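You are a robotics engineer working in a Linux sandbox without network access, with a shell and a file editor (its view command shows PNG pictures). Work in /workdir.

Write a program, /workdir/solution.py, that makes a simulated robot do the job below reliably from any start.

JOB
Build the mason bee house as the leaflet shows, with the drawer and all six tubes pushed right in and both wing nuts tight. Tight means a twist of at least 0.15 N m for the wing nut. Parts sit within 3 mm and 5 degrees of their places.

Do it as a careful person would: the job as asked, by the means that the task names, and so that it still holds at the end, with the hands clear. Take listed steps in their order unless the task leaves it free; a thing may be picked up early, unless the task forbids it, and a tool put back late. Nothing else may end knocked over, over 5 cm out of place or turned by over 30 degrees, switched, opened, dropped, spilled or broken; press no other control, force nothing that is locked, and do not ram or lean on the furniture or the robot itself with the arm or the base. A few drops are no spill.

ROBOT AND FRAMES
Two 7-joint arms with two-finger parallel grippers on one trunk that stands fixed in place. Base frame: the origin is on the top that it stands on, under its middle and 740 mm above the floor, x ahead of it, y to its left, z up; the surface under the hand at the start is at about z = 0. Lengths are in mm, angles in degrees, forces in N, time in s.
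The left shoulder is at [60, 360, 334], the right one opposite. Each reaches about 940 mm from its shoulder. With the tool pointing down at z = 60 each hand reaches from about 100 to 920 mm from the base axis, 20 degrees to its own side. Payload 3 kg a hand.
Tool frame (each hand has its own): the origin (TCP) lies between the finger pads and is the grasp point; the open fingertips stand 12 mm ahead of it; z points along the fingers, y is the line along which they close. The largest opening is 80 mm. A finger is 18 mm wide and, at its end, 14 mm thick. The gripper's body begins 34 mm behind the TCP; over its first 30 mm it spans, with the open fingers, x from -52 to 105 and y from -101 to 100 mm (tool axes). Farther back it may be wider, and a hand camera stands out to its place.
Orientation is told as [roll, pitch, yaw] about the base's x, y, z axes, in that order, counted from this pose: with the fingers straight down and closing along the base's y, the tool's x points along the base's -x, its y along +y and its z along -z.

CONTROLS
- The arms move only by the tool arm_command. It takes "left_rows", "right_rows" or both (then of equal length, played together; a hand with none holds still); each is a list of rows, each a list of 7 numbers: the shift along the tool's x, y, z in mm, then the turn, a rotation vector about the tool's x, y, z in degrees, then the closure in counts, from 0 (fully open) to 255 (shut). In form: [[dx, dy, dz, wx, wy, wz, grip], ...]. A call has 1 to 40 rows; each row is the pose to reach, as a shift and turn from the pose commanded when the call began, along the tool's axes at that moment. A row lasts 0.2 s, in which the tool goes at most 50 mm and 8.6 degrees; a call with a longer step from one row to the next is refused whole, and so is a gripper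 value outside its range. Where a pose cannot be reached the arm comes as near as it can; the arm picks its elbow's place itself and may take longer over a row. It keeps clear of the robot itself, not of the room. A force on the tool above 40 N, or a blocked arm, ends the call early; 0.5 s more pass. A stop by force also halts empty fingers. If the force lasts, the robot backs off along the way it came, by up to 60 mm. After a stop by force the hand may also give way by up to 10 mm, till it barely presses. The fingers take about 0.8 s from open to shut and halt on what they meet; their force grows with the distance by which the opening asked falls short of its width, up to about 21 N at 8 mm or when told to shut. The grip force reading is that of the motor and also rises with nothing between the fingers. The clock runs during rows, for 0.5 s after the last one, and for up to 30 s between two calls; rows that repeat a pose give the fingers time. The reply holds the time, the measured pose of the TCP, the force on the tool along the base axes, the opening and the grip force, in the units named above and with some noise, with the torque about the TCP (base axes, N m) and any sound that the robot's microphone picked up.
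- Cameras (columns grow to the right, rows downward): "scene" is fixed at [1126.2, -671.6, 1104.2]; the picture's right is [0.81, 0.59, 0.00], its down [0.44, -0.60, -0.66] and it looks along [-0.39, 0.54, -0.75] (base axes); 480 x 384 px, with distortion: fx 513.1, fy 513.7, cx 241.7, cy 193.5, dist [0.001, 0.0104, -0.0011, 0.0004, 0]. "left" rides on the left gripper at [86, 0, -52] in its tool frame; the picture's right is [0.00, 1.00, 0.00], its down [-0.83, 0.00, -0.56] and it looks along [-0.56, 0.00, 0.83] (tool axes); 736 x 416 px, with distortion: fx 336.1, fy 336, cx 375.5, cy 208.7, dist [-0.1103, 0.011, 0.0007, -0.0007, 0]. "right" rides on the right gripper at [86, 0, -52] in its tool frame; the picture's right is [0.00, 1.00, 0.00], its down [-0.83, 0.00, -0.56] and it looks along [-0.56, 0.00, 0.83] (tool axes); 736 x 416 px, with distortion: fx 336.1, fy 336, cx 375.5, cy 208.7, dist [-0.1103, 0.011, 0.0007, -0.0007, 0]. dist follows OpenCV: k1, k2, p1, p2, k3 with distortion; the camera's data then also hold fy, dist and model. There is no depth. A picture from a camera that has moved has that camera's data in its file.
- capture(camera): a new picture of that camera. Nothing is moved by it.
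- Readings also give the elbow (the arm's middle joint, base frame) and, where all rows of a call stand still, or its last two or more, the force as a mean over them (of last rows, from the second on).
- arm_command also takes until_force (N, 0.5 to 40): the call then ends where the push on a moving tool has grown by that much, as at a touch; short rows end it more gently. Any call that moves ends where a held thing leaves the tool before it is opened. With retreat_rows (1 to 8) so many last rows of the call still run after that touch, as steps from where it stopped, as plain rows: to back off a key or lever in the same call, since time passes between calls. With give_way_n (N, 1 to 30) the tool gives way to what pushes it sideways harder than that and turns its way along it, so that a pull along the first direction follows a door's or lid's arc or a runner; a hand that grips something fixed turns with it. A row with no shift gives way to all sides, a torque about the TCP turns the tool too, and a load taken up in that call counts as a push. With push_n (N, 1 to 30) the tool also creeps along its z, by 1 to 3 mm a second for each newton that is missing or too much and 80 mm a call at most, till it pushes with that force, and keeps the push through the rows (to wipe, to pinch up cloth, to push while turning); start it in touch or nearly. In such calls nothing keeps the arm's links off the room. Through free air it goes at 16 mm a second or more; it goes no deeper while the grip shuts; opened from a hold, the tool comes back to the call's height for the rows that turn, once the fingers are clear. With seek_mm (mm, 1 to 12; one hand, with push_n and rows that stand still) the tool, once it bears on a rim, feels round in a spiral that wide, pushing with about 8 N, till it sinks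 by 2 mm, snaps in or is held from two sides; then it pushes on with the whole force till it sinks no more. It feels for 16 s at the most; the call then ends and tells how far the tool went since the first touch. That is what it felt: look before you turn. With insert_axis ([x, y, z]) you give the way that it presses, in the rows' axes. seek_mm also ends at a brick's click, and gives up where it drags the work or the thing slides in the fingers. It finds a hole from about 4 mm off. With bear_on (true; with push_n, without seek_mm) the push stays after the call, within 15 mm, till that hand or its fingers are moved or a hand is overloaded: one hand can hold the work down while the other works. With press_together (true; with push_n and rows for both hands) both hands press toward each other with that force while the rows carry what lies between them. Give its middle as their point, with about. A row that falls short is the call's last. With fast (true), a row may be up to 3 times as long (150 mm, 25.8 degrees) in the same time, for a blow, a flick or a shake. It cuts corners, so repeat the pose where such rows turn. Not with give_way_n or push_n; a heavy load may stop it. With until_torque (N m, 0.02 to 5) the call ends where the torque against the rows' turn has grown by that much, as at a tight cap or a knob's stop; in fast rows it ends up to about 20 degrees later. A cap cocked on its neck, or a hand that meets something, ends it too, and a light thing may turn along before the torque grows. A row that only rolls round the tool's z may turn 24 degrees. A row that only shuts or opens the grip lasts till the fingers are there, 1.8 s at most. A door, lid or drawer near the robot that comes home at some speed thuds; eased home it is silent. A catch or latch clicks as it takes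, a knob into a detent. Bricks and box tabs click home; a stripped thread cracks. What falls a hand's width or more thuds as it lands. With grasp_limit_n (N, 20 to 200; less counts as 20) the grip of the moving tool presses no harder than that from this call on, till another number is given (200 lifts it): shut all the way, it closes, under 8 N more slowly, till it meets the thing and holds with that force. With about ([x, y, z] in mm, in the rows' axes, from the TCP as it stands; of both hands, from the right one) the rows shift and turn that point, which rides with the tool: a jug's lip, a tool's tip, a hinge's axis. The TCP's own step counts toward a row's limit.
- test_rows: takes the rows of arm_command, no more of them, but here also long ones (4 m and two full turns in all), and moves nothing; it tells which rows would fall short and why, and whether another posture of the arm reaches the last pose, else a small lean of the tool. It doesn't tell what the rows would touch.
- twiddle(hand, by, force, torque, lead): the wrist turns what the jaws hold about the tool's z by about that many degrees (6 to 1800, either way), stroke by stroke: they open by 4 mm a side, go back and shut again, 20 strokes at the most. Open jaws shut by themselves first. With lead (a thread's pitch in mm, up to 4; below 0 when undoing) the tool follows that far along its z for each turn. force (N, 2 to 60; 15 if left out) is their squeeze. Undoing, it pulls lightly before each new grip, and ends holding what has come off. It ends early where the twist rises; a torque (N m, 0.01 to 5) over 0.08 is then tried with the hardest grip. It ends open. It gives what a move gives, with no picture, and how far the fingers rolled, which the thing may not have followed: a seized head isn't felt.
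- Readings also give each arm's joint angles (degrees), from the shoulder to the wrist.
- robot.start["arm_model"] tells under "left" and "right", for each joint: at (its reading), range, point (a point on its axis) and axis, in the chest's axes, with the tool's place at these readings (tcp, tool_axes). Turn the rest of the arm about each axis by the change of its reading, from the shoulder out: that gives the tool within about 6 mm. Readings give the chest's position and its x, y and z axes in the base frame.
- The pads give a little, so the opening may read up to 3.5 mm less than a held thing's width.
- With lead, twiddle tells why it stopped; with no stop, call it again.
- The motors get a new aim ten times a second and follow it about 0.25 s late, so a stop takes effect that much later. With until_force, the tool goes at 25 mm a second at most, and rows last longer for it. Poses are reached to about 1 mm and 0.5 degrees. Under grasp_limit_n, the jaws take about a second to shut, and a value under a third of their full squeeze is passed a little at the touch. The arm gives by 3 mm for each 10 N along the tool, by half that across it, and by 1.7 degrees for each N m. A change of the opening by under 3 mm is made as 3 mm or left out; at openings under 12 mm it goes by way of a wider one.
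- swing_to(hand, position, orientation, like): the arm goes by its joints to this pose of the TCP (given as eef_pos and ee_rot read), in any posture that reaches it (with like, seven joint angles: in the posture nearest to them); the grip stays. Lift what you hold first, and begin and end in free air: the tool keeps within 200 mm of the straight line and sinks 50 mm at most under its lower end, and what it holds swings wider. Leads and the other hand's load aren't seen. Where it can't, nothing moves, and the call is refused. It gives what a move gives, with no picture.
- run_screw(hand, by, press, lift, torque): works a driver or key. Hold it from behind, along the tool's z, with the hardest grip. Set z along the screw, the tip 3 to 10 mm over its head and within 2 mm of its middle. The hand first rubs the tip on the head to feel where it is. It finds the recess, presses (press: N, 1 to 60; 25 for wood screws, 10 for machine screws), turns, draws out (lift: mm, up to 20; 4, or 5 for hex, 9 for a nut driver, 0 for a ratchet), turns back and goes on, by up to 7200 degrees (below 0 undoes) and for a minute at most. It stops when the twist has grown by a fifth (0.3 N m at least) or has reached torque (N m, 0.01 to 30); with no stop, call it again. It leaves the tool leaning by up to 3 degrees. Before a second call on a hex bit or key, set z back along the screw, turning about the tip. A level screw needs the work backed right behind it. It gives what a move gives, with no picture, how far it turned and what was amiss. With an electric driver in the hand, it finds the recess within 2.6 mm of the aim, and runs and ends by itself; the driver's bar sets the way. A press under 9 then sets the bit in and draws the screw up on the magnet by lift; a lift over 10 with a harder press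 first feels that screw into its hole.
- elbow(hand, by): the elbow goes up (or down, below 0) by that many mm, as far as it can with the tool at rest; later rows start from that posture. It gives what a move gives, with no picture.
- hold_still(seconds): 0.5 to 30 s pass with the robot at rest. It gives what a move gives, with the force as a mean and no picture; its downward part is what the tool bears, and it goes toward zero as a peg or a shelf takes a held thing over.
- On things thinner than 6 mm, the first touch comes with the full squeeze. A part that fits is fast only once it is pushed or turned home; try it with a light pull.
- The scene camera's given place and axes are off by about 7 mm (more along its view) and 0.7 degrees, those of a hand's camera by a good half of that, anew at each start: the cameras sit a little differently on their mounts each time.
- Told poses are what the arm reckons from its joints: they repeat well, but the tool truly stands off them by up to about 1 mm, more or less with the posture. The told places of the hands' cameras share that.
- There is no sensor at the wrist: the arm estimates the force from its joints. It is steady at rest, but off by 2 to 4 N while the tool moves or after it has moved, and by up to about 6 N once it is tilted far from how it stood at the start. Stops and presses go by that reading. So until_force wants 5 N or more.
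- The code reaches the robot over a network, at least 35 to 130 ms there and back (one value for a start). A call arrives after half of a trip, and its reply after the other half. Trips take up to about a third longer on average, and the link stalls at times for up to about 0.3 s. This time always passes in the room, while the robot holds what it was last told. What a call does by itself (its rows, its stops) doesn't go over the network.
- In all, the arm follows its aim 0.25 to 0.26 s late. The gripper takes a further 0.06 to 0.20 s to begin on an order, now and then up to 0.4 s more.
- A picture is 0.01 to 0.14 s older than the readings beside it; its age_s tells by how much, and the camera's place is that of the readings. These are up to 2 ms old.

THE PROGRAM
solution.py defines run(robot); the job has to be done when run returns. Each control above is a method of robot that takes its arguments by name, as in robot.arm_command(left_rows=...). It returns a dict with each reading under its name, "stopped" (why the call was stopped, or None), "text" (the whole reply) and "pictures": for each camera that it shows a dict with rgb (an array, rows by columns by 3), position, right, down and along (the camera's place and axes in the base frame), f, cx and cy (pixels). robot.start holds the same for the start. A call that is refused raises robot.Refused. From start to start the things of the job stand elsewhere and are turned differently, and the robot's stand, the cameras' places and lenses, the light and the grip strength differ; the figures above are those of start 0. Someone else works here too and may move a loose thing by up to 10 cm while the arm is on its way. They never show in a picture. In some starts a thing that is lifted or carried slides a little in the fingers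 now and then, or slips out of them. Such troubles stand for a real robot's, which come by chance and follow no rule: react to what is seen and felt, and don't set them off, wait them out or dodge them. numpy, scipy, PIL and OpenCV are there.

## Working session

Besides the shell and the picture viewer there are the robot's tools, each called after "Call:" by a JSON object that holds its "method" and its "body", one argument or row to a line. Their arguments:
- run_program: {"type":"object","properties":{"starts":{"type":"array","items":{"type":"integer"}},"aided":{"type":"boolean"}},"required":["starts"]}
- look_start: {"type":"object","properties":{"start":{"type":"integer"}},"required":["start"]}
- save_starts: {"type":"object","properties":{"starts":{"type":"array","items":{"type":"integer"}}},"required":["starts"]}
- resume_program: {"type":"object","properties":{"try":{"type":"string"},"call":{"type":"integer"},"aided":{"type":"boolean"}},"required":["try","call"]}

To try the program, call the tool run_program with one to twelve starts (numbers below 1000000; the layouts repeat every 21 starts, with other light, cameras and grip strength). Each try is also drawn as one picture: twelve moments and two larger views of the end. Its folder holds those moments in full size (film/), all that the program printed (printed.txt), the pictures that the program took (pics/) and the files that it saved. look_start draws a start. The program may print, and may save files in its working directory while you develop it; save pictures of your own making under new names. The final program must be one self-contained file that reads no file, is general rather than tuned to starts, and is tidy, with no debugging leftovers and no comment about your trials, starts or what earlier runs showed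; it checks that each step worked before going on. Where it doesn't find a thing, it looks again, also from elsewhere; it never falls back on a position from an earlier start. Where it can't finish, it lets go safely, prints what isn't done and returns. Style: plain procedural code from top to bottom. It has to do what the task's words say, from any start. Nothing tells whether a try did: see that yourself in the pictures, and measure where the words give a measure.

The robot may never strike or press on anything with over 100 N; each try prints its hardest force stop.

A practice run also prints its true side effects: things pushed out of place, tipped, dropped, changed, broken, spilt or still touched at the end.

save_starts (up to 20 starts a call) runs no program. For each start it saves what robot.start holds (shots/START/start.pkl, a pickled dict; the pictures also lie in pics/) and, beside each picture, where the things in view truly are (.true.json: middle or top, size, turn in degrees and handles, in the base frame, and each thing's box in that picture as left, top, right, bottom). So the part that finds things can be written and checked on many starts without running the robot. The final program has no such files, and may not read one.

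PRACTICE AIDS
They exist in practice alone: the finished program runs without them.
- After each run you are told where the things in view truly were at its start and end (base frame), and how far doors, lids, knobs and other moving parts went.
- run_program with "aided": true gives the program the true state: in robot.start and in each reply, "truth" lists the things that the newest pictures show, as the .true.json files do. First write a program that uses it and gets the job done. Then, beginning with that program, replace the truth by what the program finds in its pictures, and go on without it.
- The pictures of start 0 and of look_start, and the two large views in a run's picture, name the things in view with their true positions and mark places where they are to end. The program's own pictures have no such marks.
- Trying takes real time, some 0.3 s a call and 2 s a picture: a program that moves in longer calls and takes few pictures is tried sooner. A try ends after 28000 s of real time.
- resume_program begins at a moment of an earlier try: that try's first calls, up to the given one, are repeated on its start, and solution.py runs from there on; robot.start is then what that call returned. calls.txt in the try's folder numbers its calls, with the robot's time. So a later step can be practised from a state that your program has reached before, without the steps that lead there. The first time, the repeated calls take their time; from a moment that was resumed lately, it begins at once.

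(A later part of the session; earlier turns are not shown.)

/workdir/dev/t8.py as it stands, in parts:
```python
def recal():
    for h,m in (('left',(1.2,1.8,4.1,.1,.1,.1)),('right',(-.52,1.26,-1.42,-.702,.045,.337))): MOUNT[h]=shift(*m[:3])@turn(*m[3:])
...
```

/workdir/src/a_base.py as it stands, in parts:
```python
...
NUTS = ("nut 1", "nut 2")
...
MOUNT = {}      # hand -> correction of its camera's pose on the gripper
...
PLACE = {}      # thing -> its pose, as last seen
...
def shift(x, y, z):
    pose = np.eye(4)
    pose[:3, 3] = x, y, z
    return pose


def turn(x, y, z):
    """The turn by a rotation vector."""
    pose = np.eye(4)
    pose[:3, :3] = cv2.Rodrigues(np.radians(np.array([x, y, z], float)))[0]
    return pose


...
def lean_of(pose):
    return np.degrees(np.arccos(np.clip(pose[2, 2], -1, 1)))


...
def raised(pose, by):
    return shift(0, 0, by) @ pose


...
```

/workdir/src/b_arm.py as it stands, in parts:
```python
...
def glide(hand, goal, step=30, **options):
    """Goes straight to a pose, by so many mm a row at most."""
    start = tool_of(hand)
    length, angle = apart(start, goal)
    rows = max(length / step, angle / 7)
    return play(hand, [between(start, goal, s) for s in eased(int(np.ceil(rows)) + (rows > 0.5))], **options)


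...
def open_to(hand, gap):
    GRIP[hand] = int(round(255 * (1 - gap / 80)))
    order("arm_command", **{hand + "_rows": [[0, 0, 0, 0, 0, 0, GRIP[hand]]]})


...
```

```bash
cd /workdir && cat src/g_hand.py src/h_nuts.py; cat dev/hooks.py dev/t3.py dev/t7.py dev/t8.py dev/build.sh dev/lib.py dev/zoom.py
```

```text
# ---------------------------------------------------------------- handling

def take(hand, name, grasp):
    """Takes hold of a thing, after a last look from just above it."""
    local, width, opening = grasp
    make_way(hand)
    open_to(hand, opening)
    if not travel(hand, raised(PLACE[name] @ local, 55)) or not still_there(look(hand), name):
        return False
    goal = PLACE[name] @ local
    settle(hand, raised(goal, 28))
    if glide(hand, goal, 4, until_force=12):
        open_to(hand, 0)
        if width - 5 < gap_of(hand) < opening - 4:
            TAKEN[hand] = PLACE.pop(name), opening
            HELD[hand] = name, inverse(tool_of(hand)) @ TAKEN[hand][0]
            return True
        open_to(hand, opening)
    glide(hand, raised(goal, 55))
    return False


def carried(hand, pose):
    """The tool's pose that gives its load this pose."""
    return pose @ inverse(HELD[hand][1])


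def let_go(hand, opening):
    """Opens the fingers and lifts them clear."""
    name, grasp = HELD.pop(hand)
    put(name, tool_of(hand) @ grasp)
    open_to(hand, opening)
    tool = tool_of(hand)
    glide(hand, shift(*-25 * PLACE[name][:3, 1]) @ tool if name in TUBES else raised(tool, 45), 15)


def move(name, goal, hand, grasp, lift):
    """Lifts a thing a little and sets it down at another pose."""
    if not take(hand, name, grasp):
        return False
    inside = {part: PLACE.pop(part) for part in FITTED if name == "shell"}
    glide(hand, raised(tool_of(hand), lift + 3), 8)
    start, end = tool_of(hand), raised(carried(hand, goal), lift + 3)
    length, angle = apart(start, end)
    fine = play(hand, [between(start, end, share) for share in eased(int(max(length / 15, angle / 5)) + 2)])
    glide(hand, raised(tool_of(hand), -lift - 3), 4, until_force=15)
    PLACE.update(inside)
    let_go(hand, grasp[2])
    return still_there(look(hand), name) and fine


def arrange(name, need):
    """Moves a thing, if it has to be moved for a need to be met."""
    for _ in range(3):
        if need(6):
            return True
        plan = plan_place(name, need)
        if plan is None:
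            return False
        if not move(name, *plan):
            find_again(name)
    return need(5)


def aim(hand):
    """Takes a look at the load and the shell. Tells whether both are about where they are thought to be."""
    view = look(hand)
    return still_held(view) and (HELD[hand][0] == "roof" or still_there(view, "shell"))


def bring(hand, name, home):
    """Takes the part in the hand along its way into the house, trying a little aside where it doesn't enter."""
    way = way_in(name)
    aside = np.cross((1, 0, 0), way) * (1.4 if way[1] else 0.8)
    if not travel(hand, carried(hand, on_way(name, home, -16))) or not aim(hand):
        return False
    for x, y in ((0, 0), (0, 0), (0, 1), (0, -1), (1, 0), (-1, 0), (0, 2), (0, -2)):
        nudge = shift(*aside * y + (x * np.linalg.norm(aside), 0, 0))
        settle(hand, carried(hand, on_way(name, home, -5) @ nudge))
        if not aim(hand):
            return False
        settle(hand, carried(hand, on_way(name, home, -4) @ nudge))
        if glide(hand, carried(hand, on_way(name, home, 8) @ nudge), 1.6, until_force=7) and aim(hand):
            if apply(inverse(on_way(name, home, 0)), (tool_of(hand) @ HELD[hand][1])[:3, 3]) @ way > 5:
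                end = PLACE["shell"] @ home @ shift(*WAYS[kind_of(name)][1]) @ between(np.eye(4), nudge, 0.5)
                glide(hand, carried(hand, end), 5, until_force=12)
                return apart(tool_of(hand), carried(hand, end))[0] < 8
        glide(hand, shift(*-12 * on_way(name, home, 0)[:3, :3] @ way) @ tool_of(hand), 4)
        if not holds(hand) or not aim(hand):
            return False
    return False


def push_home(name, home, hand, goal):
    """Pushes a part in with shut fingers."""
    way = (PLACE["shell"] @ home)[:3, 1]
    out = (PLACE["shell"] @ home)[:3, 3] @ way - PLACE[name][:3, 3] @ way
    make_way(hand)
    open_to(hand, 0)
    if not travel(hand, shift(*-way * (out + 10)) @ goal):
        return False
    glide(hand, shift(*way * 0.5) @ goal, 4, until_force=15)
    put(name, PLACE["shell"] @ home)
    return glide(hand, shift(*-way * 25) @ tool_of(hand))


def holds(hand):
    """Whether the hand still has its load. If not, it is noted as lying below, and the hand goes up."""
    if hand in HELD and gap_of(hand) < 1.5:
        name, grasp = HELD.pop(hand)
        pose = tool_of(hand) @ grasp
        roofed = "roof" in FITTED and (np.abs(apply(inverse(PLACE["roof"]), pose[:3, 3])[:2]) < 95).all()
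        put(name, flat(*pose[:2, 3], PLACE["roof"][2, 3] + 10 if roofed else ground_at(pose[:3, 3]), yaw_of(pose)))
        glide(hand, raised(tool_of(hand), 80), 15)
    return hand in HELD


def put_back(hand):
    """Sets a load that the hand still has down where it was taken."""
    if holds(hand):
        pose, opening = TAKEN[hand]
        travel(hand, carried(hand, raised(pose, 30)))
        if holds(hand):
            glide(hand, raised(tool_of(hand), -31), 3, until_force=8)
            let_go(hand, opening)


def build_in(name, home):
    """Takes a part and brings it into the house. Gives the hand that did it, or None."""
    for _ in range(4):
        plan = plan_part(name, home)
        if plan is None:
            return None
        hand, grasp, PLACE[name] = plan
        if name == "roof":
            make_way(hand)
            open_to(hand, 80)
            travel(hand, on_way(name, home, -30) @ grasp[0])
            still_there(look(hand), "shell")
        if take(hand, name, grasp):
            glide(hand, raised(tool_of(hand), 30), 8)
            if still_held(look(hand)) and bring(hand, name, home):
                let_go(hand, grasp[2])
                return hand
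            order("hold_still", seconds=1)
            if holds(hand):
                return None
        if not find_again(name):
            return None
    return None


# ---------------------------------------------------------------- the wing nuts

def clear_for(name):
    """Moves a nut to where it can be taken and stood up once the roof is on."""
    return arrange(name, lambda spare: once_in({"roof": HOMES["roof"]}, plan_standing, name, spare))


def stand_up(name):
    """Stands a nut on the roof."""
    hand, grasp, goal = plan_standing(name)
    ledge = inverse(PLACE["roof"]) @ goal
    if not take(hand, name, grasp):
        return
    glide(hand, raised(tool_of(hand), 45), 8)
    if holds(hand) and travel(hand, carried(hand, raised(goal, 30))) and holds(hand):
        if still_there(look(hand), "roof"):
            goal = carried(hand, PLACE["roof"] @ ledge)
            settle(hand, raised(goal, 5))
            glide(hand, raised(goal, -0.5), 1.5, until_force=6)
            let_go(hand, grasp[2])
    put_back(hand)


def steady(hand, pose):
    """Presses on the roof with shut fingers, and keeps pressing."""
    open_to(hand, 0)
    if not travel(hand, raised(pose, 25)):
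        return False
    HOLDING.add(hand)
    glide(hand, raised(pose, 5), 10)
    glide(hand, raised(pose, -4), 1.5, until_force=6)
    down = -tool_of(hand)[2, :3]
    return order("arm_command", **{hand + "_rows": [[0, 0, 0, 0, 0, 0, GRIP[hand]]] * 8},
                 push_n=15, insert_axis=down.tolist(), bear_on=True)


def release(hand):
    if hand in HOLDING:
        glide(hand, raised(tool_of(hand), 35), 8)
        HOLDING.remove(hand)


def roll(hand, angle, step=12, **options):
    """Turns the tool about its own axis."""
    rows = [[0, 0, 0, 0, 0, float(angle * share), GRIP[hand]] for share in eased(int(abs(angle) / step) + 2)]
    return order("arm_command", **{hand + "_rows": rows}, **options)


def rolled(hand, start):
    """How far the tool has turned about its own axis from a pose: -90 to 270 degrees."""
    return wrap(yaw_of(inverse(start) @ tool_of(hand)) - 90) + 90


def over(hand, start, stud, height):
    """The tool's pose, turned like the start, that has the held nut's base at a height above a stud's foot."""
    pose = start.copy()
    pose[:3, 3] = apply(stud, (0, 0, height)) - start[:3, :3] @ HELD[hand][1][:3, 3]
    return pose


def aim_nut(hand, stud):
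    """Takes a look at the nut in the hand and at the roof. Gives the stud's pose, or None."""
    view = look(hand)
    if not still_held(view, (0.3, 2, 3, 0.1, 0.1, 3)) or not still_there(view, "roof"):
        return None
    return fit([view], "stud", PLACE["roof"] @ stud, (1, 1, 0.05, 0.1, 0.1, 1), (5, 3, 2, 2))[0]


def set_on(hand, stud, start, rest):
    """Sets the nut in the hand on a stud and gives it the first half turn, while the other hand steadies the house."""
    roof = PLACE["roof"]
    if not travel(hand, over(hand, start, roof @ stud, 35)) or aim_nut(hand, stud) is None:
        return False
    if not steady(other(hand), PLACE["roof"] @ inverse(roof) @ rest):
        return False
    settle(hand, over(hand, start, PLACE["roof"] @ stud, 19))
    seen = aim_nut(hand, stud)
    if seen is None:
        return False
    settle(hand, over(hand, start, seen, 13))
    glide(hand, over(hand, start, seen, 5), 1, until_force=5)
    if (tool_of(hand) @ HELD[hand][1])[2, 3] - seen[2, 3] > 8:
        order("arm_command", **{hand + "_rows": [[0, 0, 0, 0, 0, 0, GRIP[hand]]] * 2}, push_n=6, seek_mm=4)
    roll(hand, 180, push_n=5)
    name, grasp = HELD.pop(hand)
    put(name, tool_of(hand) @ grasp)
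    open_to(hand, 42)
    return True


def seen_on(hand, name, stud, start, height):
    """Looks at a stud from two sides with open fingers. Tells whether the nut is on it, below this height."""
    views = []
    for angle in (180, 0):
        roll(hand, angle - rolled(hand, start), 20)
        views.append(look(hand))
    foot = apply(PLACE["roof"], stud[:3, 3])
    return (nut_at(views, name, foot, 3, range(-2, 10)) and lean_of(PLACE[name]) < 5
            and PLACE[name][2, 3] - foot[2] < height)


def stroke(hand, start):
    """Turns a nut on by half a turn. Tells whether it came tight: its wings then pry the shut fingers apart."""
    open_to(hand, 0)
    loose, careful = gap_of(hand), 0
    for _ in range(30):
        left = 180 - rolled(hand, start)
        if left < 3:
            break
        if careful:
            roll(hand, min(6, left))
            careful -= 1
        elif not roll(hand, left, until_torque=0.3):
            careful = 8
        if gap_of(hand) > loose + 1:
            return True
    return False


def turn_down(hand, name, stud, start):
    """Turns a nut that sits on a stud down till it is tight."""
    if not seen_on(hand, name, stud, start, 9):
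        return False
    start, top = start.copy(), apply(PLACE["roof"], stud[:3, 3])[2]
    for count in range(18):
        start[:3, 3] = *PLACE[name][:2, 3], top + max(15, 19 - count / 2)
        glide(hand, start)
        tight = stroke(hand, start)
        open_to(hand, 42)
        if tight:
            return seen_on(hand, name, stud, start, 2)
        roll(hand, -rolled(hand, start), 20)
    return False


def plan_screwing(name, stud):
    """A hand and a grasp for an upright nut, where the turning starts and where the other hand rests, or None."""
    for spare in (7, 2) if lean_of(PLACE[name]) < 45 else ():
        for hand, grasp, _ in takings(name, hub_grasps(name)):
            plan = plan_turning(stud, hand, spare)
            if plan:
                return hand, grasp, *plan
    return None


def screw_on(name, stud):
    """Screws a nut on a stud and tightens it. A lying nut is first stood on the roof."""
    for _ in range(7):
        if not find_again(name):
            return False
        plan = plan_screwing(name, stud)
        if plan is None:
            if not clear_for(name):
                return False
            stand_up(name)
            continue
        hand, grasp, start, rest = plan
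        if not take(hand, name, grasp):
            continue
        glide(hand, raised(tool_of(hand), 45), 8)
        tight = gap_of(hand) < 15 and set_on(hand, stud, start, rest) and turn_down(hand, name, stud, start)
        glide(hand, raised(tool_of(hand), 40), 10)
        release(other(hand))
        if tight:
            FITTED[name] = inverse(PLACE["shell"]) @ PLACE[name]
            return True
        put_back(hand)
    return False

import pickle, time, glob, json, os
LOG=[]
_make_view=make_view
def make_view(hand,picture,tool,gap):
    LOG.append(dict(hand=hand,picture=picture,tool=tool,gap=gap,place={k:v.copy() for k,v in PLACE.items()},held=dict(HELD),mount=dict(MOUNT),white=dict(WHITE),fitted=dict(FITTED),t=ROBOT['now']['time_s']))
    v=_make_view(hand,picture,tool,gap); v['id']=len(LOG)-1
    return v
STATES={}; CALLS=[0]
class Counting:
    def __init__(s,r): s.r=r; s.Refused=r.Refused
    def __getattr__(s,k):
        f=getattr(s.r,k)
        def g(**a):
            CALLS[0]+=1
            return f(**a)
        return g
def mark(tag):
    STATES[round(ROBOT['now']['time_s'],1)]=pickle.dumps((tag,GRIP,MOUNT,WHITE,PLACE,HELD,FITTED,HOLDING,TAKEN,{h:ROBOT[h] for h in HANDS},CALLS[0]))
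    print(f"MARK {tag} call={CALLS[0]} t={ROBOT['now']['time_s']}")
def dump():
    for l in LOG:
        if 'rgb' in l['picture']:
            l['picture']=dict(l['picture']); l['png']=cv2.imencode('.png',l['picture'].pop('rgb'))[1]
    pickle.dump(LOG,open('log.pkl','wb')); pickle.dump(STATES,open('states.pkl','wb'))
def begin0(robot):
    ROBOT.update(robot=Counting(robot),now=robot.start)
    t=round(robot.start['time_s'],1)
    if t>1:
        for f in sorted(glob.glob('/workdir/runs/*/states.pkl'))[::-1]:
            S=pickle.load(open(f,'rb')); k=[k for k in S if abs(k-t)<0.6]
            if k:
                tag,*ds,arms,CALLS[0]=pickle.loads(S[k[0]])
                for a,b in zip((GRIP,MOUNT,WHITE,PLACE,HELD,FITTED,HOLDING,TAKEN),ds): a.update(b)
                ROBOT.update(arms); print('resumed',tag,f); return tag
        print('NO STATE',t); raise SystemExit
    for h in HANDS: ROBOT[h]=read_arm(robot.start,h); ROBOT[h]['parked']=solve(h,PARKED[h]); GRIP[h]=0; MOUNT[h]=np.eye(4)
def show(p): return f"({p[0,3]:.1f},{p[1,3]:.1f},{p[2,3]:.1f}|{' '.join(f'{a:.1f}' for a in Rotation.from_matrix(p[:3,:3]).as_euler('xyz',degrees=True))})"
def brief(h,tag=''):
    r=ROBOT['now']
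    print(tag,r[h+'_eef_pos'],r[h+'_ee_rot'],'F',r[h+'_ft_force'],'T',r[h+'_wrist_torque'],'gap',r[h+'_finger_gap'],[l[:260] for l in r['text'].split('\n') if l and not l.startswith(('left','right','chest','time','stops so'))])
_order=order
def order(control,**a):
    ok=_order(control,**a)
    if not ok:
        h=a.get('hand') or ('left' if 'left_rows' in a else 'right'); r=ROBOT['now']
        print(f"  STOP c{CALLS[0]} {h} {r[h+'_eef_pos']} F{r[h+'_ft_force']}",str(r['stopped'])[:70])
    return ok
def _wrap_fit(f,held):
    def g(view,*a):
        get=lambda: HELD[view['hand']][1] if held else PLACE[a[0]]
        b=get().copy(); ok=f(view,*a); n=HELD[view['hand']][0] if held else a[0]
        print(f"  v{view['id']} {'held ' if held else ''}{n} {'' if ok else 'LOST'}{show(inverse(b)@get())} {agreement([view],n,view['tool']@get() if held else get()):.2f}")
        return ok
    return g
still_there=_wrap_fit(still_there,False); still_held=_wrap_fit(still_held,True)
def _trace(name,only_fail=False):
    f=globals()[name]
    def g(*a,**k):
        r=f(*a,**k)
        if not only_fail or not r: print(f"{name}({','.join(x for x in a if isinstance(x,str))}) -> {bool(r)} c{CALLS[0]}")
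        return r
    globals()[name]=g
for _n in ('find_again','move','push_home','bring','set_on','turn_down','steady','seen_on'): _trace(_n)
_nut_at=nut_at
def nut_at(views,name,spot,reach,*a):
    ok=_nut_at(views,name,spot,reach,*a)
    print(f"  v{views[0]['id']}-{views[-1]['id']} {name} r{reach}",f"{show(PLACE[name])} {nut_scores(views,name,PLACE[name],np.zeros((1,3)))[0]:.2f} {agreement(views,name,PLACE[name]):.2f}" if ok else f'NONE {np.round(spot)}')
    return ok
for _n in ('take','travel','find','survey'): _trace(_n,True)
def run(robot):
    tag=begin0(robot)
    try:
        if not tag:
            survey(); mark('survey')
        n='roof'
        hand=build_in(n,HOMES[n])
        if not hand: return
        FITTED[n]=HOMES[n]
        v=front_view(hand); still_there(v,'shell'); still_there(v,n); park(hand); mark(n)
    finally: dump()
_roll=roll
def roll(hand,angle,step=12,**o):
    ok=_roll(hand,angle,step,**o); r=ROBOT['now']
    if GRIP[hand]==255: print(f"   roll {angle:.0f} {'' if ok else 'STOP'} z{r[hand+'_eef_pos'][2]} F{r[hand+'_ft_force']} T{r[hand+'_wrist_torque'][2]} gap {gap_of(hand)} oF{r[other(hand)+'_ft_force']}",[l[:80] for l in r['text'].split('\n') if 'sound' in l] or '')
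    return ok
_steady=steady
def steady(h,p):
    ok=_steady(h,p); brief(h,'steady '+show(p)); return ok
def run(robot):
    tag=begin0(robot)
    try:
        if tag=='roof':
            PLACE['nut 1']=flat(500,-105,8,90); PLACE['nut 2']=flat(443,-112,8,-124)@LYING
            FITTED['roof']=inverse(PLACE['shell'])@PLACE['roof']; print(show(FITTED['roof']))
        for n,st in zip(NUTS,STUDS):
            if n not in FITTED:
                print(n,screw_on(n,st)); mark(n)
        for h in HANDS: park(h)
    finally: dump()

def recal():
    for h,m in (('left',(1.2,1.8,4.1,.1,.1,.1)),('right',(-.52,1.26,-1.42,-.702,.045,.337))): MOUNT[h]=shift(*m[:3])@turn(*m[3:])
def run(robot):
    tag=begin0(robot); recal()
    try:
        PLACE['nut 1']=flat(500,-105,8,90); PLACE['nut 2']=flat(443,-112,8,-124)@LYING
        FITTED['roof']=inverse(PLACE['shell'])@PLACE['roof']; n='nut 2'; h='right'
        for kind,tilt in ((90,0),(0,18),(90,-18),(45,18),(0,18),(135,18),(90,18),(25,0)):
            if not find_again(n): break
            P=PLACE[n]; yaw=yaw_of(P); mid=apply(P,(0,0,13 if kind==90 else 7.5))
            G=[(pinch(n,mid,yaw+kind+s+d,ln),12,42) for d in (0,10,-10,20,-20) for ln in (0,-10,-22) for s in (0,180)]
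            t=next(takings(n,G,[h]),None)
            if t is None: print('no grasp',kind); continue
            g=t[1]; open_to(h,42); travel(h,raised(P@g[0],55)); still_there(look(h),n); goal=PLACE[n]@g[0]
            settle(h,raised(goal,28)); glide(h,goal,4,until_force=12); glide(h,raised(goal,-4),1,until_force=7); z=tool_of(h)[2,3]
            a=look(h); open_to(h,0); g1=gap_of(h); glide(h,raised(tool_of(h),20),8); look(h)
            print(kind,'rel',round(wrap(yaw_of(goal)-yaw)),'lean %.0f'%(180-lean_of(goal)),'goal z %.1f touch %.1f'%(goal[2,3],z),'gap',g1,gap_of(h),'v',a['id'])
            HELD[h]=n,inverse(goal)@PLACE.pop(n)
            d=flat(470,-170,8,yaw_of(P))@shift(*-P[:3,3]*0)@np.eye(4); tgt=tool_of(h); tgt[:2,3]=500,-178
            glide(h,tgt); axis=P[:3,2]*(1,1,0)
            glide(h,shift(*tgt[:3,3]-(0,0,12))@turn(*axis*tilt)@shift(*-tgt[:3,3])@tgt,4,until_force=7); let_go(h,42)
            PLACE[n]=flat(500,-178,8,0)
    finally: dump()
#!/bin/bash
# usage: build.sh [tail files]
cd /workdir; cat src/[a-z]_*.py "$@" > solution.py; python3 -c "import ast;ast.parse(open('solution.py').read())"
import sys,pickle,glob,json,time
sys.path.insert(0,'/workdir/dev')
from sheet import sheet
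for f in sorted(glob.glob('/workdir/src/[a-z]_*.py')): exec(compile(open(f).read(),f,'exec'))
def load(run):
    L=pickle.load(open(f'/workdir/runs/{run}/log.pkl','rb'))
    for l in L:
        l['picture']['rgb']=cv2.imdecode(l['png'],1)
    return L
def views_of(L):
    out=[]
    for l in L:
        v=make_view(l['hand'],l['picture'],l['tool'],l['gap']); v['rgb']=l['picture']['rgb']; out.append(v)
    return out
for h in HANDS: MOUNT[h]=np.eye(4)
def show(p): return f"({p[0,3]:.1f},{p[1,3]:.1f},{p[2,3]:.1f}|{' '.join(f'{a:.1f}' for a in Rotation.from_matrix(p[:3,:3]).as_euler('xyz',degrees=True))})"
exec(open('/workdir/dev/truth.py').read())
def truth(start):
    th=[]
    for f in glob.glob(f'/workdir/shots/{start%21}/pics/*.true.json'): th+=json.load(open(f))['things']
    return true_places(th)
def draw(v,poses,scale=1,crop=None,col=(255,0,255)):
    im=cv2.resize(v['rgb'],None,fx=scale,fy=scale,interpolation=cv2.INTER_CUBIC) if scale!=1 else v['rgb'].copy()
    for n,p in poses.items():
        pts,_=shown_edges(v,n,p)
        for x,y in (project(v,pts)+0.5)*scale-0.5:
            cv2.circle(im,(int(round(x)),int(round(y))),0 if scale<2 else 1,col,-1)
    if crop is not None:
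        x,y,w,h=[int(c*scale) for c in crop]; x=max(0,min(x,im.shape[1]-w)); y=max(0,min(y,im.shape[0]-h)); im=im[y:y+h,x:x+w]
    return im
def setup(start):
    st=pickle.load(open(f'/workdir/shots/{start}/start.pkl','rb'))
    ROBOT['now']=dict(st); PLACE.clear(); FITTED.clear(); HELD.clear()
    for h,s in zip(HANDS,(1,-1)):
        ROBOT[h]=read_arm(st,h); ROBOT[h]['parked']=ROBOT['now'][h+'_joint angles']=solve(h,PARKED[h])
    PLACE.update(truth(start))
    PLACE.setdefault('leaflet',flat(280,0,0,90)@RECLINED)
    if 'tube board' not in PLACE:
        c=np.mean([middle_of(n) for n in TUBES],0); PLACE['tube board']=flat(*c[:2],0,yaw_of(PLACE['tube 1']))@shift(0,88,0)
    PLACE['rack']=PLACE['tube board']
def ctx(l):
    PLACE.clear(); PLACE.update(l['place']); HELD.clear(); HELD.update(l['held']); MOUNT.update(l['mount']); WHITE.update(l['white']); FITTED.clear(); FITTED.update(l['fitted'])
def over(L,i,names=None,**k):
    l=L[i]; ctx(l); v=views_of([l])[0]; P={n:p for n,p in PLACE.items() if n not in BOARDS+('leaflet','rack') and (names is None or n in names)}
    if l['hand'] in HELD: n,g=HELD[l['hand']]; P[n]=l['tool']@g
    return draw(v,P,**k)
# zoom.py RUN x y z i j k ...  : crops round a point in the views
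exec(open('/workdir/dev/lib.py').read())
L=load(sys.argv[1]); p=np.array(list(map(float,sys.argv[2:5]))); ims=[]; ids=list(map(int,sys.argv[5:]))
for i in ids:
    ctx(L[i]); v=views_of([L[i]])[0]; px=project(v,p); ims.append(draw(v,{},scale=2.5,crop=(px[0]-70,px[1]-55,140,110)))
sheet(ims,4,labels=ids)
```

```bash
cd /workdir && cp -r src /tmp/src_bak3 && python3 - <<'E'
import re
p='src/g_hand.py'; s=open(p).read()
s=s.replace("""    if glide(hand, goal, 4, until_force=12):
        open_to(hand, 0)
""","""    low = name in NUTS and lean_of(PLACE[name]) > 45
    if glide(hand, raised(goal, 2 * low), 4, until_force=12):
        if low:
            glide(hand, raised(goal, -4), 1, until_force=7)
        open_to(hand, 0)
""")
open(p,'w').write(s)
p='dev/t7.py'; s=open(p).read()
s=s.replace("        if tag=='roof':\n","        if tag=='roof':\n            recal()\n")
s=s.replace("def run(robot):","""def recal():
    for h,m in (('left',(1.2,1.8,4.1,.1,.1,.1)),('right',(-.52,1.26,-1.42,-.702,.045,.337))): MOUNT[h]=shift(*m[:3])@turn(*m[3:])
def run(robot):""")
open(p,'w').write(s)
E
dev/build.sh dev/hooks.py dev/t7.py; ls runs | tail -20
```

```text
017_start4
018_start4
019_start4
020_start4
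021_start4
022_start4
023_start4
024_start4
025_start4
026_start4
027_start4
028_start4
029_start11
029_start14
029_start16
029_start2
029_start29
029_start7
030_start4
031_start4
```

Call:
{"method": "resume_program", "body": {
  "try": "017_start4",
  "call": 73
}}

```text
start 4: the program ran to its end; ended at 640 s after 330 calls; force stops 0; side effects: none; picture: runs/032_start4/film.png
truly, at the start (base frame, mm): bee house shell middle [522.0, 69.0, 78.0], turned 96.0 degrees; cocoon drawer middle [649.0, 275.0, 21.0], turned 90.0 degrees; nest block middle [397.0, -260.0, 50.0], turned -66.0 degrees; nest tube middle [633.0, -255.0, 22.0], turned 90.0 degrees; nest tube middle [633.0, -223.0, 22.0], turned 90.0 degrees; nest tube middle [633.0, -191.0, 22.0], turned 90.0 degrees; nest tube middle [633.0, -159.0, 22.0], turned 90.0 degrees; nest tube middle [633.0, -127.0, 22.0], turned 90.0 degrees; nest tube middle [633.0, -95.0, 22.0], turned 90.0 degrees; bird guard middle [595.0, 410.0, 52.0], turned -180.0 degrees; bee house roof middle [484.0, 285.0, 22.0], turned 90.0 degrees; wing nut middle [500.0, -105.0, 16.0], turned 90.0 degrees; wing nut middle [443.0, -112.0, 15.0], turned -124.0 degrees; bee roof board middle [545.0, 310.0, 13.0], turned 90.0 degrees; nest tube board middle [545.0, -175.0, 11.0], turned 90.0 degrees; bee house leaflet middle [206.0, -6.0, 133.0], turned 88.0 degrees
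truly, at the end (base frame, mm): bee house shell middle [508.0, 73.0, 78.0], turned 71.0 degrees; cocoon drawer middle [649.0, 275.0, 21.0], turned 90.0 degrees; nest block middle [397.0, -260.0, 50.0], turned -66.0 degrees; nest tube middle [633.0, -255.0, 22.0], turned 90.0 degrees; nest tube middle [633.0, -223.0, 22.0], turned 90.0 degrees; nest tube middle [633.0, -191.0, 22.0], turned 90.0 degrees; nest tube middle [633.0, -159.0, 22.0], turned 90.0 degrees; nest tube middle [633.0, -127.0, 22.0], turned 90.0 degrees; nest tube middle [633.0, -95.0, 22.0], turned 90.0 degrees; bird guard middle [595.0, 410.0, 52.0], turned -180.0 degrees; bee house roof middle [515.0, 71.0, 150.0], turned 71.0 degrees; wing nut middle [492.0, 7.0, 155.0], turned 18.0 degrees; wing nut middle [536.0, 136.0, 155.0], turned 47.0 degrees
6.5] T0.13 gap 12.4 oF[-1.2, 0.5, 13.9] 
set_on(left) -> True c314
  v20-21 nut 2 r3 (532.2,137.4,152.2|-0.0 -0.0 149.9) 0.58 0.73
seen_on(left,nut 2) -> True c320
   roll 180  z164.5 F[0.8, 0.2, -0.1] T-0.01 gap 12.6 oF[-1.3, 0.4, 14.1] 
   roll 180  z163.6 F[1.3, 0.5, 0.8] T-0.03 gap 12.6 oF[-1.2, 0.6, 14.2] 
   roll 180  z164.2 F[0.8, 0.9, 0.6] T-0.06 gap 12.6 oF[-1.2, 0.4, 14.2] 
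   roll 180  z162.9 F[1.9, -0.5, 0.1] T0.1 gap 12.6 oF[-1.5, 0.5, 14.2] 
   roll 180  z162.5 F[2.6, 0.3, -0.2] T0.02 gap 12.6 oF[-0.9, 1.0, 14.7] 
   roll 180  z161.8 F[0.9, 0.2, 0.8] T-0.12 gap 12.6 oF[-0.7, 0.9, 14.5] 
   roll 180  z161.9 F[1.4, -1.4, -0.4] T0.02 gap 12.6 oF[-0.8, 1.0, 14.3] 
   roll 180  z160.2 F[2.3, 0.6, 1.0] T-0.04 gap 12.6 oF[-0.9, 1.1, 14.6] 
   roll 180  z160.8 F[2.5, -0.5, 0.9] T0.07 gap 12.6 oF[-0.9, 1.0, 14.3] 
   roll 180  z159.7 F[0.7, 0.4, -2.7] T-0.04 gap 12.6 oF[-0.9, 0.9, 14.4] 
   roll 179  z159.7 F[1.8, 0.0, 0.4] T-0.05 gap 12.6 oF[-0.7, 0.9, 14.4] 
  STOP c378 left [533.0, 137.0, 160.6] F[2.2, -0.8, 0.1] stopped in row 5 (left hand): the torque grew by the amount asked; the
   roll 180 STOP z160.6 F[2.2, -0.8, 0.1] T0.1 gap 12.2 oF[-0.8, 0.9, 14.3] 
   roll 6  z160.6 F[3.4, -1.1, -0.2] T0.37 gap 12.2 oF[-0.7, 0.8, 14.4] 
   roll 6  z160.6 F[1.9, -0.7, 0.4] T0.31 gap 12.2 oF[-0.9, 0.8, 14.7] 
   roll 6  z160.6 F[5.0, -2.6, 0.9] T0.47 gap 12.2 oF[-0.9, 1.0, 14.4] 
   roll 6  z160.6 F[2.0, -0.1, 0.3] T0.55 gap 12.2 oF[-0.8, 0.9, 14.6] 
   roll 6  z160.6 F[4.5, -2.2, -0.1] T0.61 gap 12.4 oF[-1.0, 0.7, 14.3] 
   roll 6  z160.6 F[3.6, -3.7, 0.5] T0.6 gap 12.6 oF[-0.7, 0.9, 14.3] 
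   roll 6  z160.6 F[2.8, -2.4, 0.7] T0.46 gap 12.6 oF[-0.6, 0.7, 14.4] 
   roll 6  z160.6 F[3.5, -3.0, 0.8] T0.59 gap 12.6 oF[-0.7, 0.7, 14.5] 
  STOP c387 left [533.2, 136.2, 160.7] F[0.6, -2.0, 0.2] stopped in row 4 (left hand): the torque grew by the amount asked; the
   roll 86 STOP z160.7 F[0.6, -2.0, 0.2] T0.09 gap 12.0 oF[-3.0, 0.8, 14.8] 
   roll 6  z160.7 F[1.7, -0.7, 0.5] T0.67 gap 12.6 oF[-2.9, -0.2, 15.1] 
   roll 6  z160.7 F[4.0, -3.4, 1.2] T0.98 gap 12.8 oF[-3.5, -0.2, 15.0] 
   roll 6  z160.7 F[4.0, -3.6, 1.5] T1.0 gap 13.0 oF[-3.4, -0.4, 14.7] 
   roll 6  z160.7 F[4.1, -2.5, 0.7] T1.02 gap 13.2 oF[-3.3, -0.5, 14.8] 
   roll 6  z160.8 F[3.6, -3.9, 0.4] T1.03 gap 13.9 oF[-4.0, -0.5, 15.0] 
  v22-23 nut 2 r3 (535.3,136.2,146.7|0.0 -0.1 44.4) 0.58 0.67
seen_on(left,nut 2) -> True c399
turn_down(left,nut 2) -> True c399
nut 2 True
MARK nut 2 call=401 t=633.7
```

```bash
cd /workdir && cut -c1-170 runs/032_start4/printed.txt
```

```text
resumed roof /workdir/runs/017_start4/states.pkl
(0.2,-7.0,136.7|-0.0 0.4 0.2)
  v0-1 nut 1 r25 (499.7,-104.9,8.8|-0.0 0.0 90.4) 0.61 0.81
find_again(nut 1) -> True c83
  v2 nut 1 (0.4,-0.1,-0.0|0.0 -0.0 -0.2) 0.88
  v3 held nut 1 (0.0,-0.1,0.1|0.0 -0.0 -0.1) 0.73
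  v3 roof (-0.0,0.4,-0.4|-0.2 -0.6 -0.1) 0.79
  STOP c105 left [447.3, 134.1, 161.5] F[-0.2, 1.3, 1.7] stopped in row 7 (left hand): the force on the tool changed by as much
steady(left) -> True c106
steady (447.1,134.1,161.6|180.0 -55.0 -66.9) [448.0, 134.5, 161.5] [-0.8, 55.4, 112.2] F [-0.2, 0.9, 15.3] T [-0.02, 0.16, -0.01] gap 0.0 []
  v4 held nut 1 (0.0,0.0,-0.0|-0.0 -0.0 0.3) 0.74
  v4 roof (0.1,0.0,-0.1|0.0 0.0 -0.0) 0.78
  STOP c121 right [535.1, 2.1, 167.4] F[0.2, 1.5, -0.5] stopped in row 9 (right hand): the force on the tool changed by as muc
   roll 180  z166.4 F[-1.1, -0.6, 3.7] T-0.13 gap 12.6 oF[-0.2, 1.2, 15.0] 
set_on(right) -> True c123
  v5-6 nut 1 r3 (534.9,2.2,153.4|-0.0 -0.0 118.1) 0.53 0.76
seen_on(right,nut 1) -> True c129
   roll 180  z165.3 F[-1.2, -1.8, -0.4] T-0.01 gap 12.6 oF[0.0, 1.1, 14.9] 
   roll 180  z164.6 F[0.9, -0.1, -1.7] T-0.17 gap 12.6 oF[-0.2, 1.1, 15.0] 
   roll 179  z164.2 F[1.2, -0.3, -1.5] T-0.06 gap 12.6 oF[-0.4, 1.3, 14.7] 
   roll 180  z164.0 F[1.2, 0.1, -0.8] T-0.09 gap 12.6 oF[0.0, 1.1, 15.2] 
   roll 180  z164.1 F[1.8, 0.1, -2.5] T0.05 gap 12.0 oF[-0.2, 1.3, 15.0] 
   roll 180  z163.5 F[-0.5, 2.4, -0.2] T-0.05 gap 12.0 oF[0.0, 1.2, 14.9] 
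   roll 180  z163.1 F[0.3, -3.2, -0.7] T-0.05 gap 12.0 oF[-0.2, 1.1, 15.4] 
   roll 180  z163.2 F[-4.5, 2.0, -0.3] T-0.04 gap 12.0 oF[-0.2, 1.3, 15.1] 
   roll 180  z161.8 F[-0.1, 0.7, -2.0] T0.01 gap 12.0 oF[-0.2, 1.2, 15.0] 
   roll 179  z161.8 F[0.5, -2.9, 0.3] T-0.06 gap 12.0 oF[-0.1, 1.3, 15.0] 
   roll 180  z161.8 F[2.0, -2.1, -0.6] T-0.07 gap 12.0 oF[-0.2, 1.0, 15.3] 
  STOP c187 right [534.9, 1.9, 162.7] F[1.1, -0.2, -0.4] stopped in row 6 (right hand): the torque grew by the amount asked; th
   roll 180 STOP z162.7 F[1.1, -0.2, -0.4] T-0.26 gap 12.0 oF[-0.1, 1.3, 15.2] 
   roll 6  z162.7 F[-0.3, 0.1, -0.5] T0.08 gap 12.0 oF[-0.2, 1.0, 15.4] 
   roll 6  z162.7 F[0.0, -0.3, -1.0] T0.35 gap 12.0 oF[-0.2, 1.1, 15.1] 
   roll 6  z162.7 F[-1.1, -3.5, 0.7] T0.43 gap 12.6 oF[-0.2, 1.3, 15.2] 
   roll 6  z162.7 F[-3.7, -3.5, 0.7] T0.39 gap 12.6 oF[0.0, 1.2, 15.0] 
   roll 6  z162.7 F[-2.5, -4.1, 0.9] T0.43 gap 12.4 oF[-0.2, 1.2, 15.2] 
   roll 6  z162.7 F[-2.0, -3.1, -0.1] T0.49 gap 12.6 oF[0.1, 1.3, 15.3] 
   roll 6  z162.7 F[-2.0, -3.6, -0.3] T0.51 gap 12.6 oF[-0.1, 1.3, 15.3] 
   roll 6  z162.6 F[-1.2, -2.8, -0.8] T0.75 gap 12.6 oF[-0.1, 1.2, 15.1] 
  STOP c196 right [533.6, 1.8, 162.6] F[-0.8, -0.6, 0.1] stopped in row 3 (right hand): the torque grew by the amount asked; th
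   roll 94 STOP z162.6 F[-0.8, -0.6, 0.1] T0.21 gap 12.2 oF[-0.1, 1.3, 15.0] 
   roll 6  z162.6 F[-6.1, -2.5, 0.9] T0.89 gap 13.0 oF[0.0, 2.0, 14.1] 
   roll 6  z162.6 F[-4.1, -1.8, -0.5] T0.85 gap 13.4 oF[0.6, 1.3, 14.2] 
  v7-8 nut 1 r3 (531.7,1.3,147.9|0.0 -0.0 36.2) 0.63 0.71
seen_on(right,nut 1) -> True c205
turn_down(right,nut 1) -> True c205
nut 1 True
MARK nut 1 call=207 t=332.4
  v9-10 nut 2 r25 (449.4,-116.5,15.6|89.8 -3.2 -124.3) 0.62 0.70
find_again(nut 2) -> True c216
  v11 nut 2 (-0.1,-0.1,0.1|-0.0 1.3 0.0) 0.74
  STOP c228 right [443.9, -112.4, 21.2] F[0.1, -0.8, 0.3] stopped in row 7 (right hand): the force on the tool changed by as muc
  v12 nut 2 (-0.7,-0.1,-1.5|-0.1 3.4 -0.0) 0.54
move(nut 2,right) -> True c236
  v13 nut 2 (0.6,-0.0,-0.2|0.0 -9.4 -0.0) 0.58
  STOP c250 right [444.2, -113.8, 21.3] F[0.3, -0.4, -0.3] stopped in row 7 (right hand): the force on the tool changed by as muc
  v14 roof (-0.4,-4.0,0.2|-0.1 -0.2 -6.2) 0.85
  v15-16 nut 2 r25 (601.4,8.3,147.2|0.0 -0.0 159.0) 0.63 0.80
find_again(nut 2) -> True c275
  v17 nut 2 (-0.2,0.2,-0.0|0.0 0.0 -0.1) 0.88
  v18 held nut 2 (-0.1,-0.2,-0.6|-0.0 0.0 -0.2) 0.75
  v18 roof (-1.4,-0.9,-0.8|-0.0 0.3 -0.0) 0.68
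  STOP c295 right [460.1, -6.5, 160.9] F[-1.4, 1.3, 0.4] stopped in row 6 (right hand): the force on the tool changed by as muc
steady(right) -> True c296
steady (459.0,-6.5,159.7|179.6 -67.9 73.9) [460.7, -6.4, 160.8] [0.6, 68.6, -105.8] F [-1.1, 0.5, 16.2] T [0.22, -0.04, -0.01] gap 0.0 []
  v19 held nut 2 (-0.1,-0.0,-0.1|-0.0 0.0 -0.3) 0.72
  v19 roof (-0.1,0.2,-0.5|-0.2 0.1 0.1) 0.70
  STOP c311 left [532.2, 137.4, 170.0] F[0.5, 0.3, 1.2] stopped in row 8 (left hand): the force on the tool changed by as much
  STOP c312 left [532.5, 137.4, 167.9] F[1.4, 0.9, 1.7] stopped in row 2 (left hand): it sank and bears again, or is held from
   roll 180  z167.4 F[-0.6, 0.8, 6.5] T0.13 gap 12.4 oF[-1.2, 0.5, 13.9] 
set_on(left) -> True c314
  v20-21 nut 2 r3 (532.2,137.4,152.2|-0.0 -0.0 149.9) 0.58 0.73
seen_on(left,nut 2) -> True c320
   roll 180  z164.5 F[0.8, 0.2, -0.1] T-0.01 gap 12.6 oF[-1.3, 0.4, 14.1] 
   roll 180  z163.6 F[1.3, 0.5, 0.8] T-0.03 gap 12.6 oF[-1.2, 0.6, 14.2] 
   roll 180  z164.2 F[0.8, 0.9, 0.6] T-0.06 gap 12.6 oF[-1.2, 0.4, 14.2] 
   roll 180  z162.9 F[1.9, -0.5, 0.1] T0.1 gap 12.6 oF[-1.5, 0.5, 14.2] 
   roll 180  z162.5 F[2.6, 0.3, -0.2] T0.02 gap 12.6 oF[-0.9, 1.0, 14.7] 
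   roll 180  z161.8 F[0.9, 0.2, 0.8] T-0.12 gap 12.6 oF[-0.7, 0.9, 14.5] 
   roll 180  z161.9 F[1.4, -1.4, -0.4] T0.02 gap 12.6 oF[-0.8, 1.0, 14.3] 
   roll 180  z160.2 F[2.3, 0.6, 1.0] T-0.04 gap 12.6 oF[-0.9, 1.1, 14.6] 
   roll 180  z160.8 F[2.5, -0.5, 0.9] T0.07 gap 12.6 oF[-0.9, 1.0, 14.3] 
   roll 180  z159.7 F[0.7, 0.4, -2.7] T-0.04 gap 12.6 oF[-0.9, 0.9, 14.4] 
   roll 179  z159.7 F[1.8, 0.0, 0.4] T-0.05 gap 12.6 oF[-0.7, 0.9, 14.4] 
  STOP c378 left [533.0, 137.0, 160.6] F[2.2, -0.8, 0.1] stopped in row 5 (left hand): the torque grew by the amount asked; the
   roll 180 STOP z160.6 F[2.2, -0.8, 0.1] T0.1 gap 12.2 oF[-0.8, 0.9, 14.3] 
   roll 6  z160.6 F[3.4, -1.1, -0.2] T0.37 gap 12.2 oF[-0.7, 0.8, 14.4] 
   roll 6  z160.6 F[1.9, -0.7, 0.4] T0.31 gap 12.2 oF[-0.9, 0.8, 14.7] 
   roll 6  z160.6 F[5.0, -2.6, 0.9] T0.47 gap 12.2 oF[-0.9, 1.0, 14.4] 
   roll 6  z160.6 F[2.0, -0.1, 0.3] T0.55 gap 12.2 oF[-0.8, 0.9, 14.6] 
   roll 6  z160.6 F[4.5, -2.2, -0.1] T0.61 gap 12.4 oF[-1.0, 0.7, 14.3] 
   roll 6  z160.6 F[3.6, -3.7, 0.5] T0.6 gap 12.6 oF[-0.7, 0.9, 14.3] 
   roll 6  z160.6 F[2.8, -2.4, 0.7] T0.46 gap 12.6 oF[-0.6, 0.7, 14.4] 
   roll 6  z160.6 F[3.5, -3.0, 0.8] T0.59 gap 12.6 oF[-0.7, 0.7, 14.5] 
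  STOP c387 left [533.2, 136.2, 160.7] F[0.6, -2.0, 0.2] stopped in row 4 (left hand): the torque grew by the amount asked; the
   roll 86 STOP z160.7 F[0.6, -2.0, 0.2] T0.09 gap 12.0 oF[-3.0, 0.8, 14.8] 
   roll 6  z160.7 F[1.7, -0.7, 0.5] T0.67 gap 12.6 oF[-2.9, -0.2, 15.1] 
   roll 6  z160.7 F[4.0, -3.4, 1.2] T0.98 gap 12.8 oF[-3.5, -0.2, 15.0] 
   roll 6  z160.7 F[4.0, -3.6, 1.5] T1.0 gap 13.0 oF[-3.4, -0.4, 14.7] 
   roll 6  z160.7 F[4.1, -2.5, 0.7] T1.02 gap 13.2 oF[-3.3, -0.5, 14.8] 
   roll 6  z160.8 F[3.6, -3.9, 0.4] T1.03 gap 13.9 oF[-4.0, -0.5, 15.0] 
  v22-23 nut 2 r3 (535.3,136.2,146.7|0.0 -0.1 44.4) 0.58 0.67
seen_on(left,nut 2) -> True c399
turn_down(left,nut 2) -> True c399
nut 2 True
MARK nut 2 call=401 t=633.7
```

View /workdir/runs/032_start4/film.png

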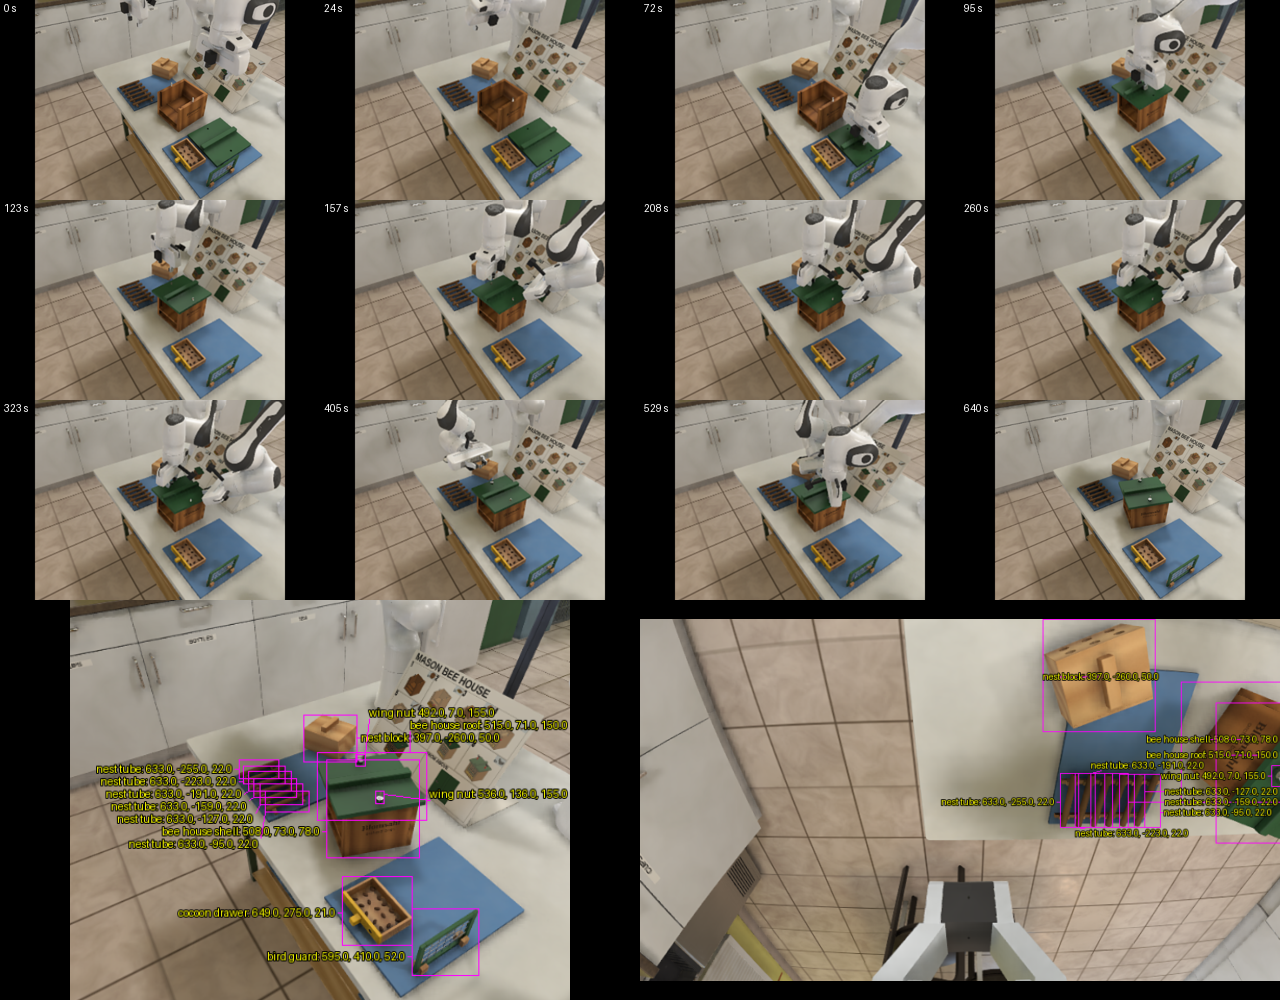

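```bash
cd /workdir && cat dev/t1.py dev/t2.py dev/truth.py dev/sheet.py; cat dev/o_plan.py; ls runs; ls shots
```

```text
def run(robot):
    tag=begin0(robot)
    try:
        if not tag:
            survey(); mark('survey')
        arrange('drawer',lambda spare:any(takings('drawer',GRASPS['drawer'])))
        arrange('shell',drawer_goes_in)
        hand=build_in('drawer',HOMES['drawer'])
        if not hand: return
        still_there(look(hand),'drawer')
        p=plan_push('drawer',HOMES['drawer'],(hand,other(hand)))
        push_home('drawer',HOMES['drawer'],*p); v=front_view(p[0]); FITTED['drawer']=HOMES['drawer']; put('shell',PLACE['shell']); still_there(v,'shell'); still_there(v,'drawer'); mark('drawer')
        arrange('shell',rest_goes_in); mark('shell')
        hand=build_in('block',HOMES['block'])
        if not hand: return
        v=front_view(hand); still_there(v,'shell'); still_there(v,'block')
        FITTED['block']=inverse(PLACE['shell'])@PLACE['block']; print(show(FITTED['block'])); mark('block')
    finally: dump()
def run(robot):
    tag=begin0(robot)
    try:
        if tag=='block':
            for i,n in enumerate(TUBES): PLACE[n]=flat(633,-355+32*i,22.5,90)
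            for n,th in zip(TUBES,TUBE_HOMES):
                home=FITTED['block']@th
                hand=build_in(n,home)
                if not hand: return
                push_home(n,home,*plan_push(n,home,(hand,)))
                v=front_view(hand); S=PLACE['shell']; still_there(v,'shell'); put(n,PLACE['shell']@home); still_there(v,n); FITTED[n]=home
            mark('tubes')
        for n in ('guard','roof'):
            hand=build_in(n,HOMES[n])
            if not hand: return
            FITTED[n]=HOMES[n]
            v=front_view(hand); still_there(v,'shell'); still_there(v,n); mark(n)
    finally: dump()

TRUE_NAMES={"bee house shell":"shell","cocoon drawer":"drawer","nest block":"block","nest tube":"tube","bird guard":"guard","bee house roof":"roof","wing nut":"nut","bee roof board":"roof board","nest tube board":"tube board","bee house leaflet":"leaflet"}
def true_pose(t):
    k=TRUE_NAMES[t['name']]; x,y,z=t['centre']
    if k=='leaflet': return flat(x,y,0,t['yaw'])@shift(0,-96,0)@turn(-28,0,0)
    if k=='tube': return flat(x,y,z+0.5,t['yaw'])
    if k=='nut':
        return flat(x,y,z,t['yaw'])@turn(90 if t['tilt']>45 else 0,0,0)@shift(0,0,-8.5)
    return flat(x,y,z-t['size'][2]/2,t['yaw'])
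def true_places(things):
    out={}; seen=[]
    for t in things:
        if t['name'] not in TRUE_NAMES: continue
        k=TRUE_NAMES[t['name']]
        if any(s[0]==k and np.linalg.norm(np.subtract(s[1],t['centre']))<8 for s in seen): continue
        seen.append((k,t['centre']))
        n=k+' %d'%sum(s[0]==k for s in seen) if k in('tube','nut') else k
        out[n]=true_pose(t)
    return out
import sys,pickle,numpy as np
from PIL import Image,ImageDraw
def sheet(ims,cols=2,scale=1,out='/tmp/a.png',labels=None):
    ims=[Image.fromarray(np.asarray(i)) if not isinstance(i,Image.Image) else i for i in ims]
    w=int(max(i.size[0] for i in ims)*scale);h=int(max(i.size[1] for i in ims)*scale)
    W=Image.new('RGB',(w*cols,h*((len(ims)+cols-1)//cols)))
    for k,i in enumerate(ims):
        i=i.resize((int(i.size[0]*scale),int(i.size[1]*scale)),Image.LANCZOS)
        ImageDraw.Draw(i).text((3,3),str(labels[k] if labels else k),fill=(255,255,0))
        W.paste(i,((k%cols)*w,(k//cols)*h))
    W.save(out)
exec(open('/workdir/dev/lib.py').read())
def nuts_of(s):
    return {n:PLACE.pop(n) for n in NUTS if n in PLACE}
for s in map(int,sys.argv[1:]):
    setup(s); S=PLACE['shell']; PLACE['stand']=PLACE['guard']
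    out=f"{s} ({S[0,3]:.0f},{S[1,3]:.0f},{yaw_of(S):.0f})"
    def go(name,need):
        global out
        t=time.time()
        if need(6): return
        p=plan_place(name,need)
        out+=f" | {name} {need.__name__[:4]} "+(f"({p[0][0,3]:.0f},{p[0][1,3]:.0f},{yaw_of(p[0]):.0f}) {p[1][0]} {p[3]}" if p else 'NONE')+' %.0fs'%(time.time()-t)
        if p: put(name,p[0])
    go('drawer',lambda spare:any(takings('drawer',GRASPS['drawer'])))
    go('shell',drawer_goes_in)
    FITTED['drawer']=HOMES['drawer']; put('shell',PLACE['shell'])
    go('shell',rest_goes_in)
    FITTED.update(HOMES); del FITTED['roof']; FITTED.update({n:BLOCK_HOME@h for n,h in zip(TUBES,TUBE_HOMES)}); put('shell',PLACE['shell'])
    pickle.dump((PLACE,FITTED),open(f'/tmp/end{s}.pkl','wb'))
    print(out,flush=True)
002_start20
004_start0
005_start15
006_start15
007_start1
007_start12
007_start18
007_start9
008_start9
009_start10
009_start9
010_start10
011_start10
012_start10
013_start10
014_start10
015_start4
016_start4
017_start4
018_start4
019_start4
020_start4
021_start4
022_start4
023_start4
024_start4
025_start4
026_start4
027_start4
028_start4
029_start11
029_start14
029_start16
029_start2
029_start29
029_start7
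030_start4
031_start4
032_start4
0
1
10
11
12
13
14
15
16
17
18
19
2
20
21
22
23
3
39
4
5
6
60
7
8
9
```

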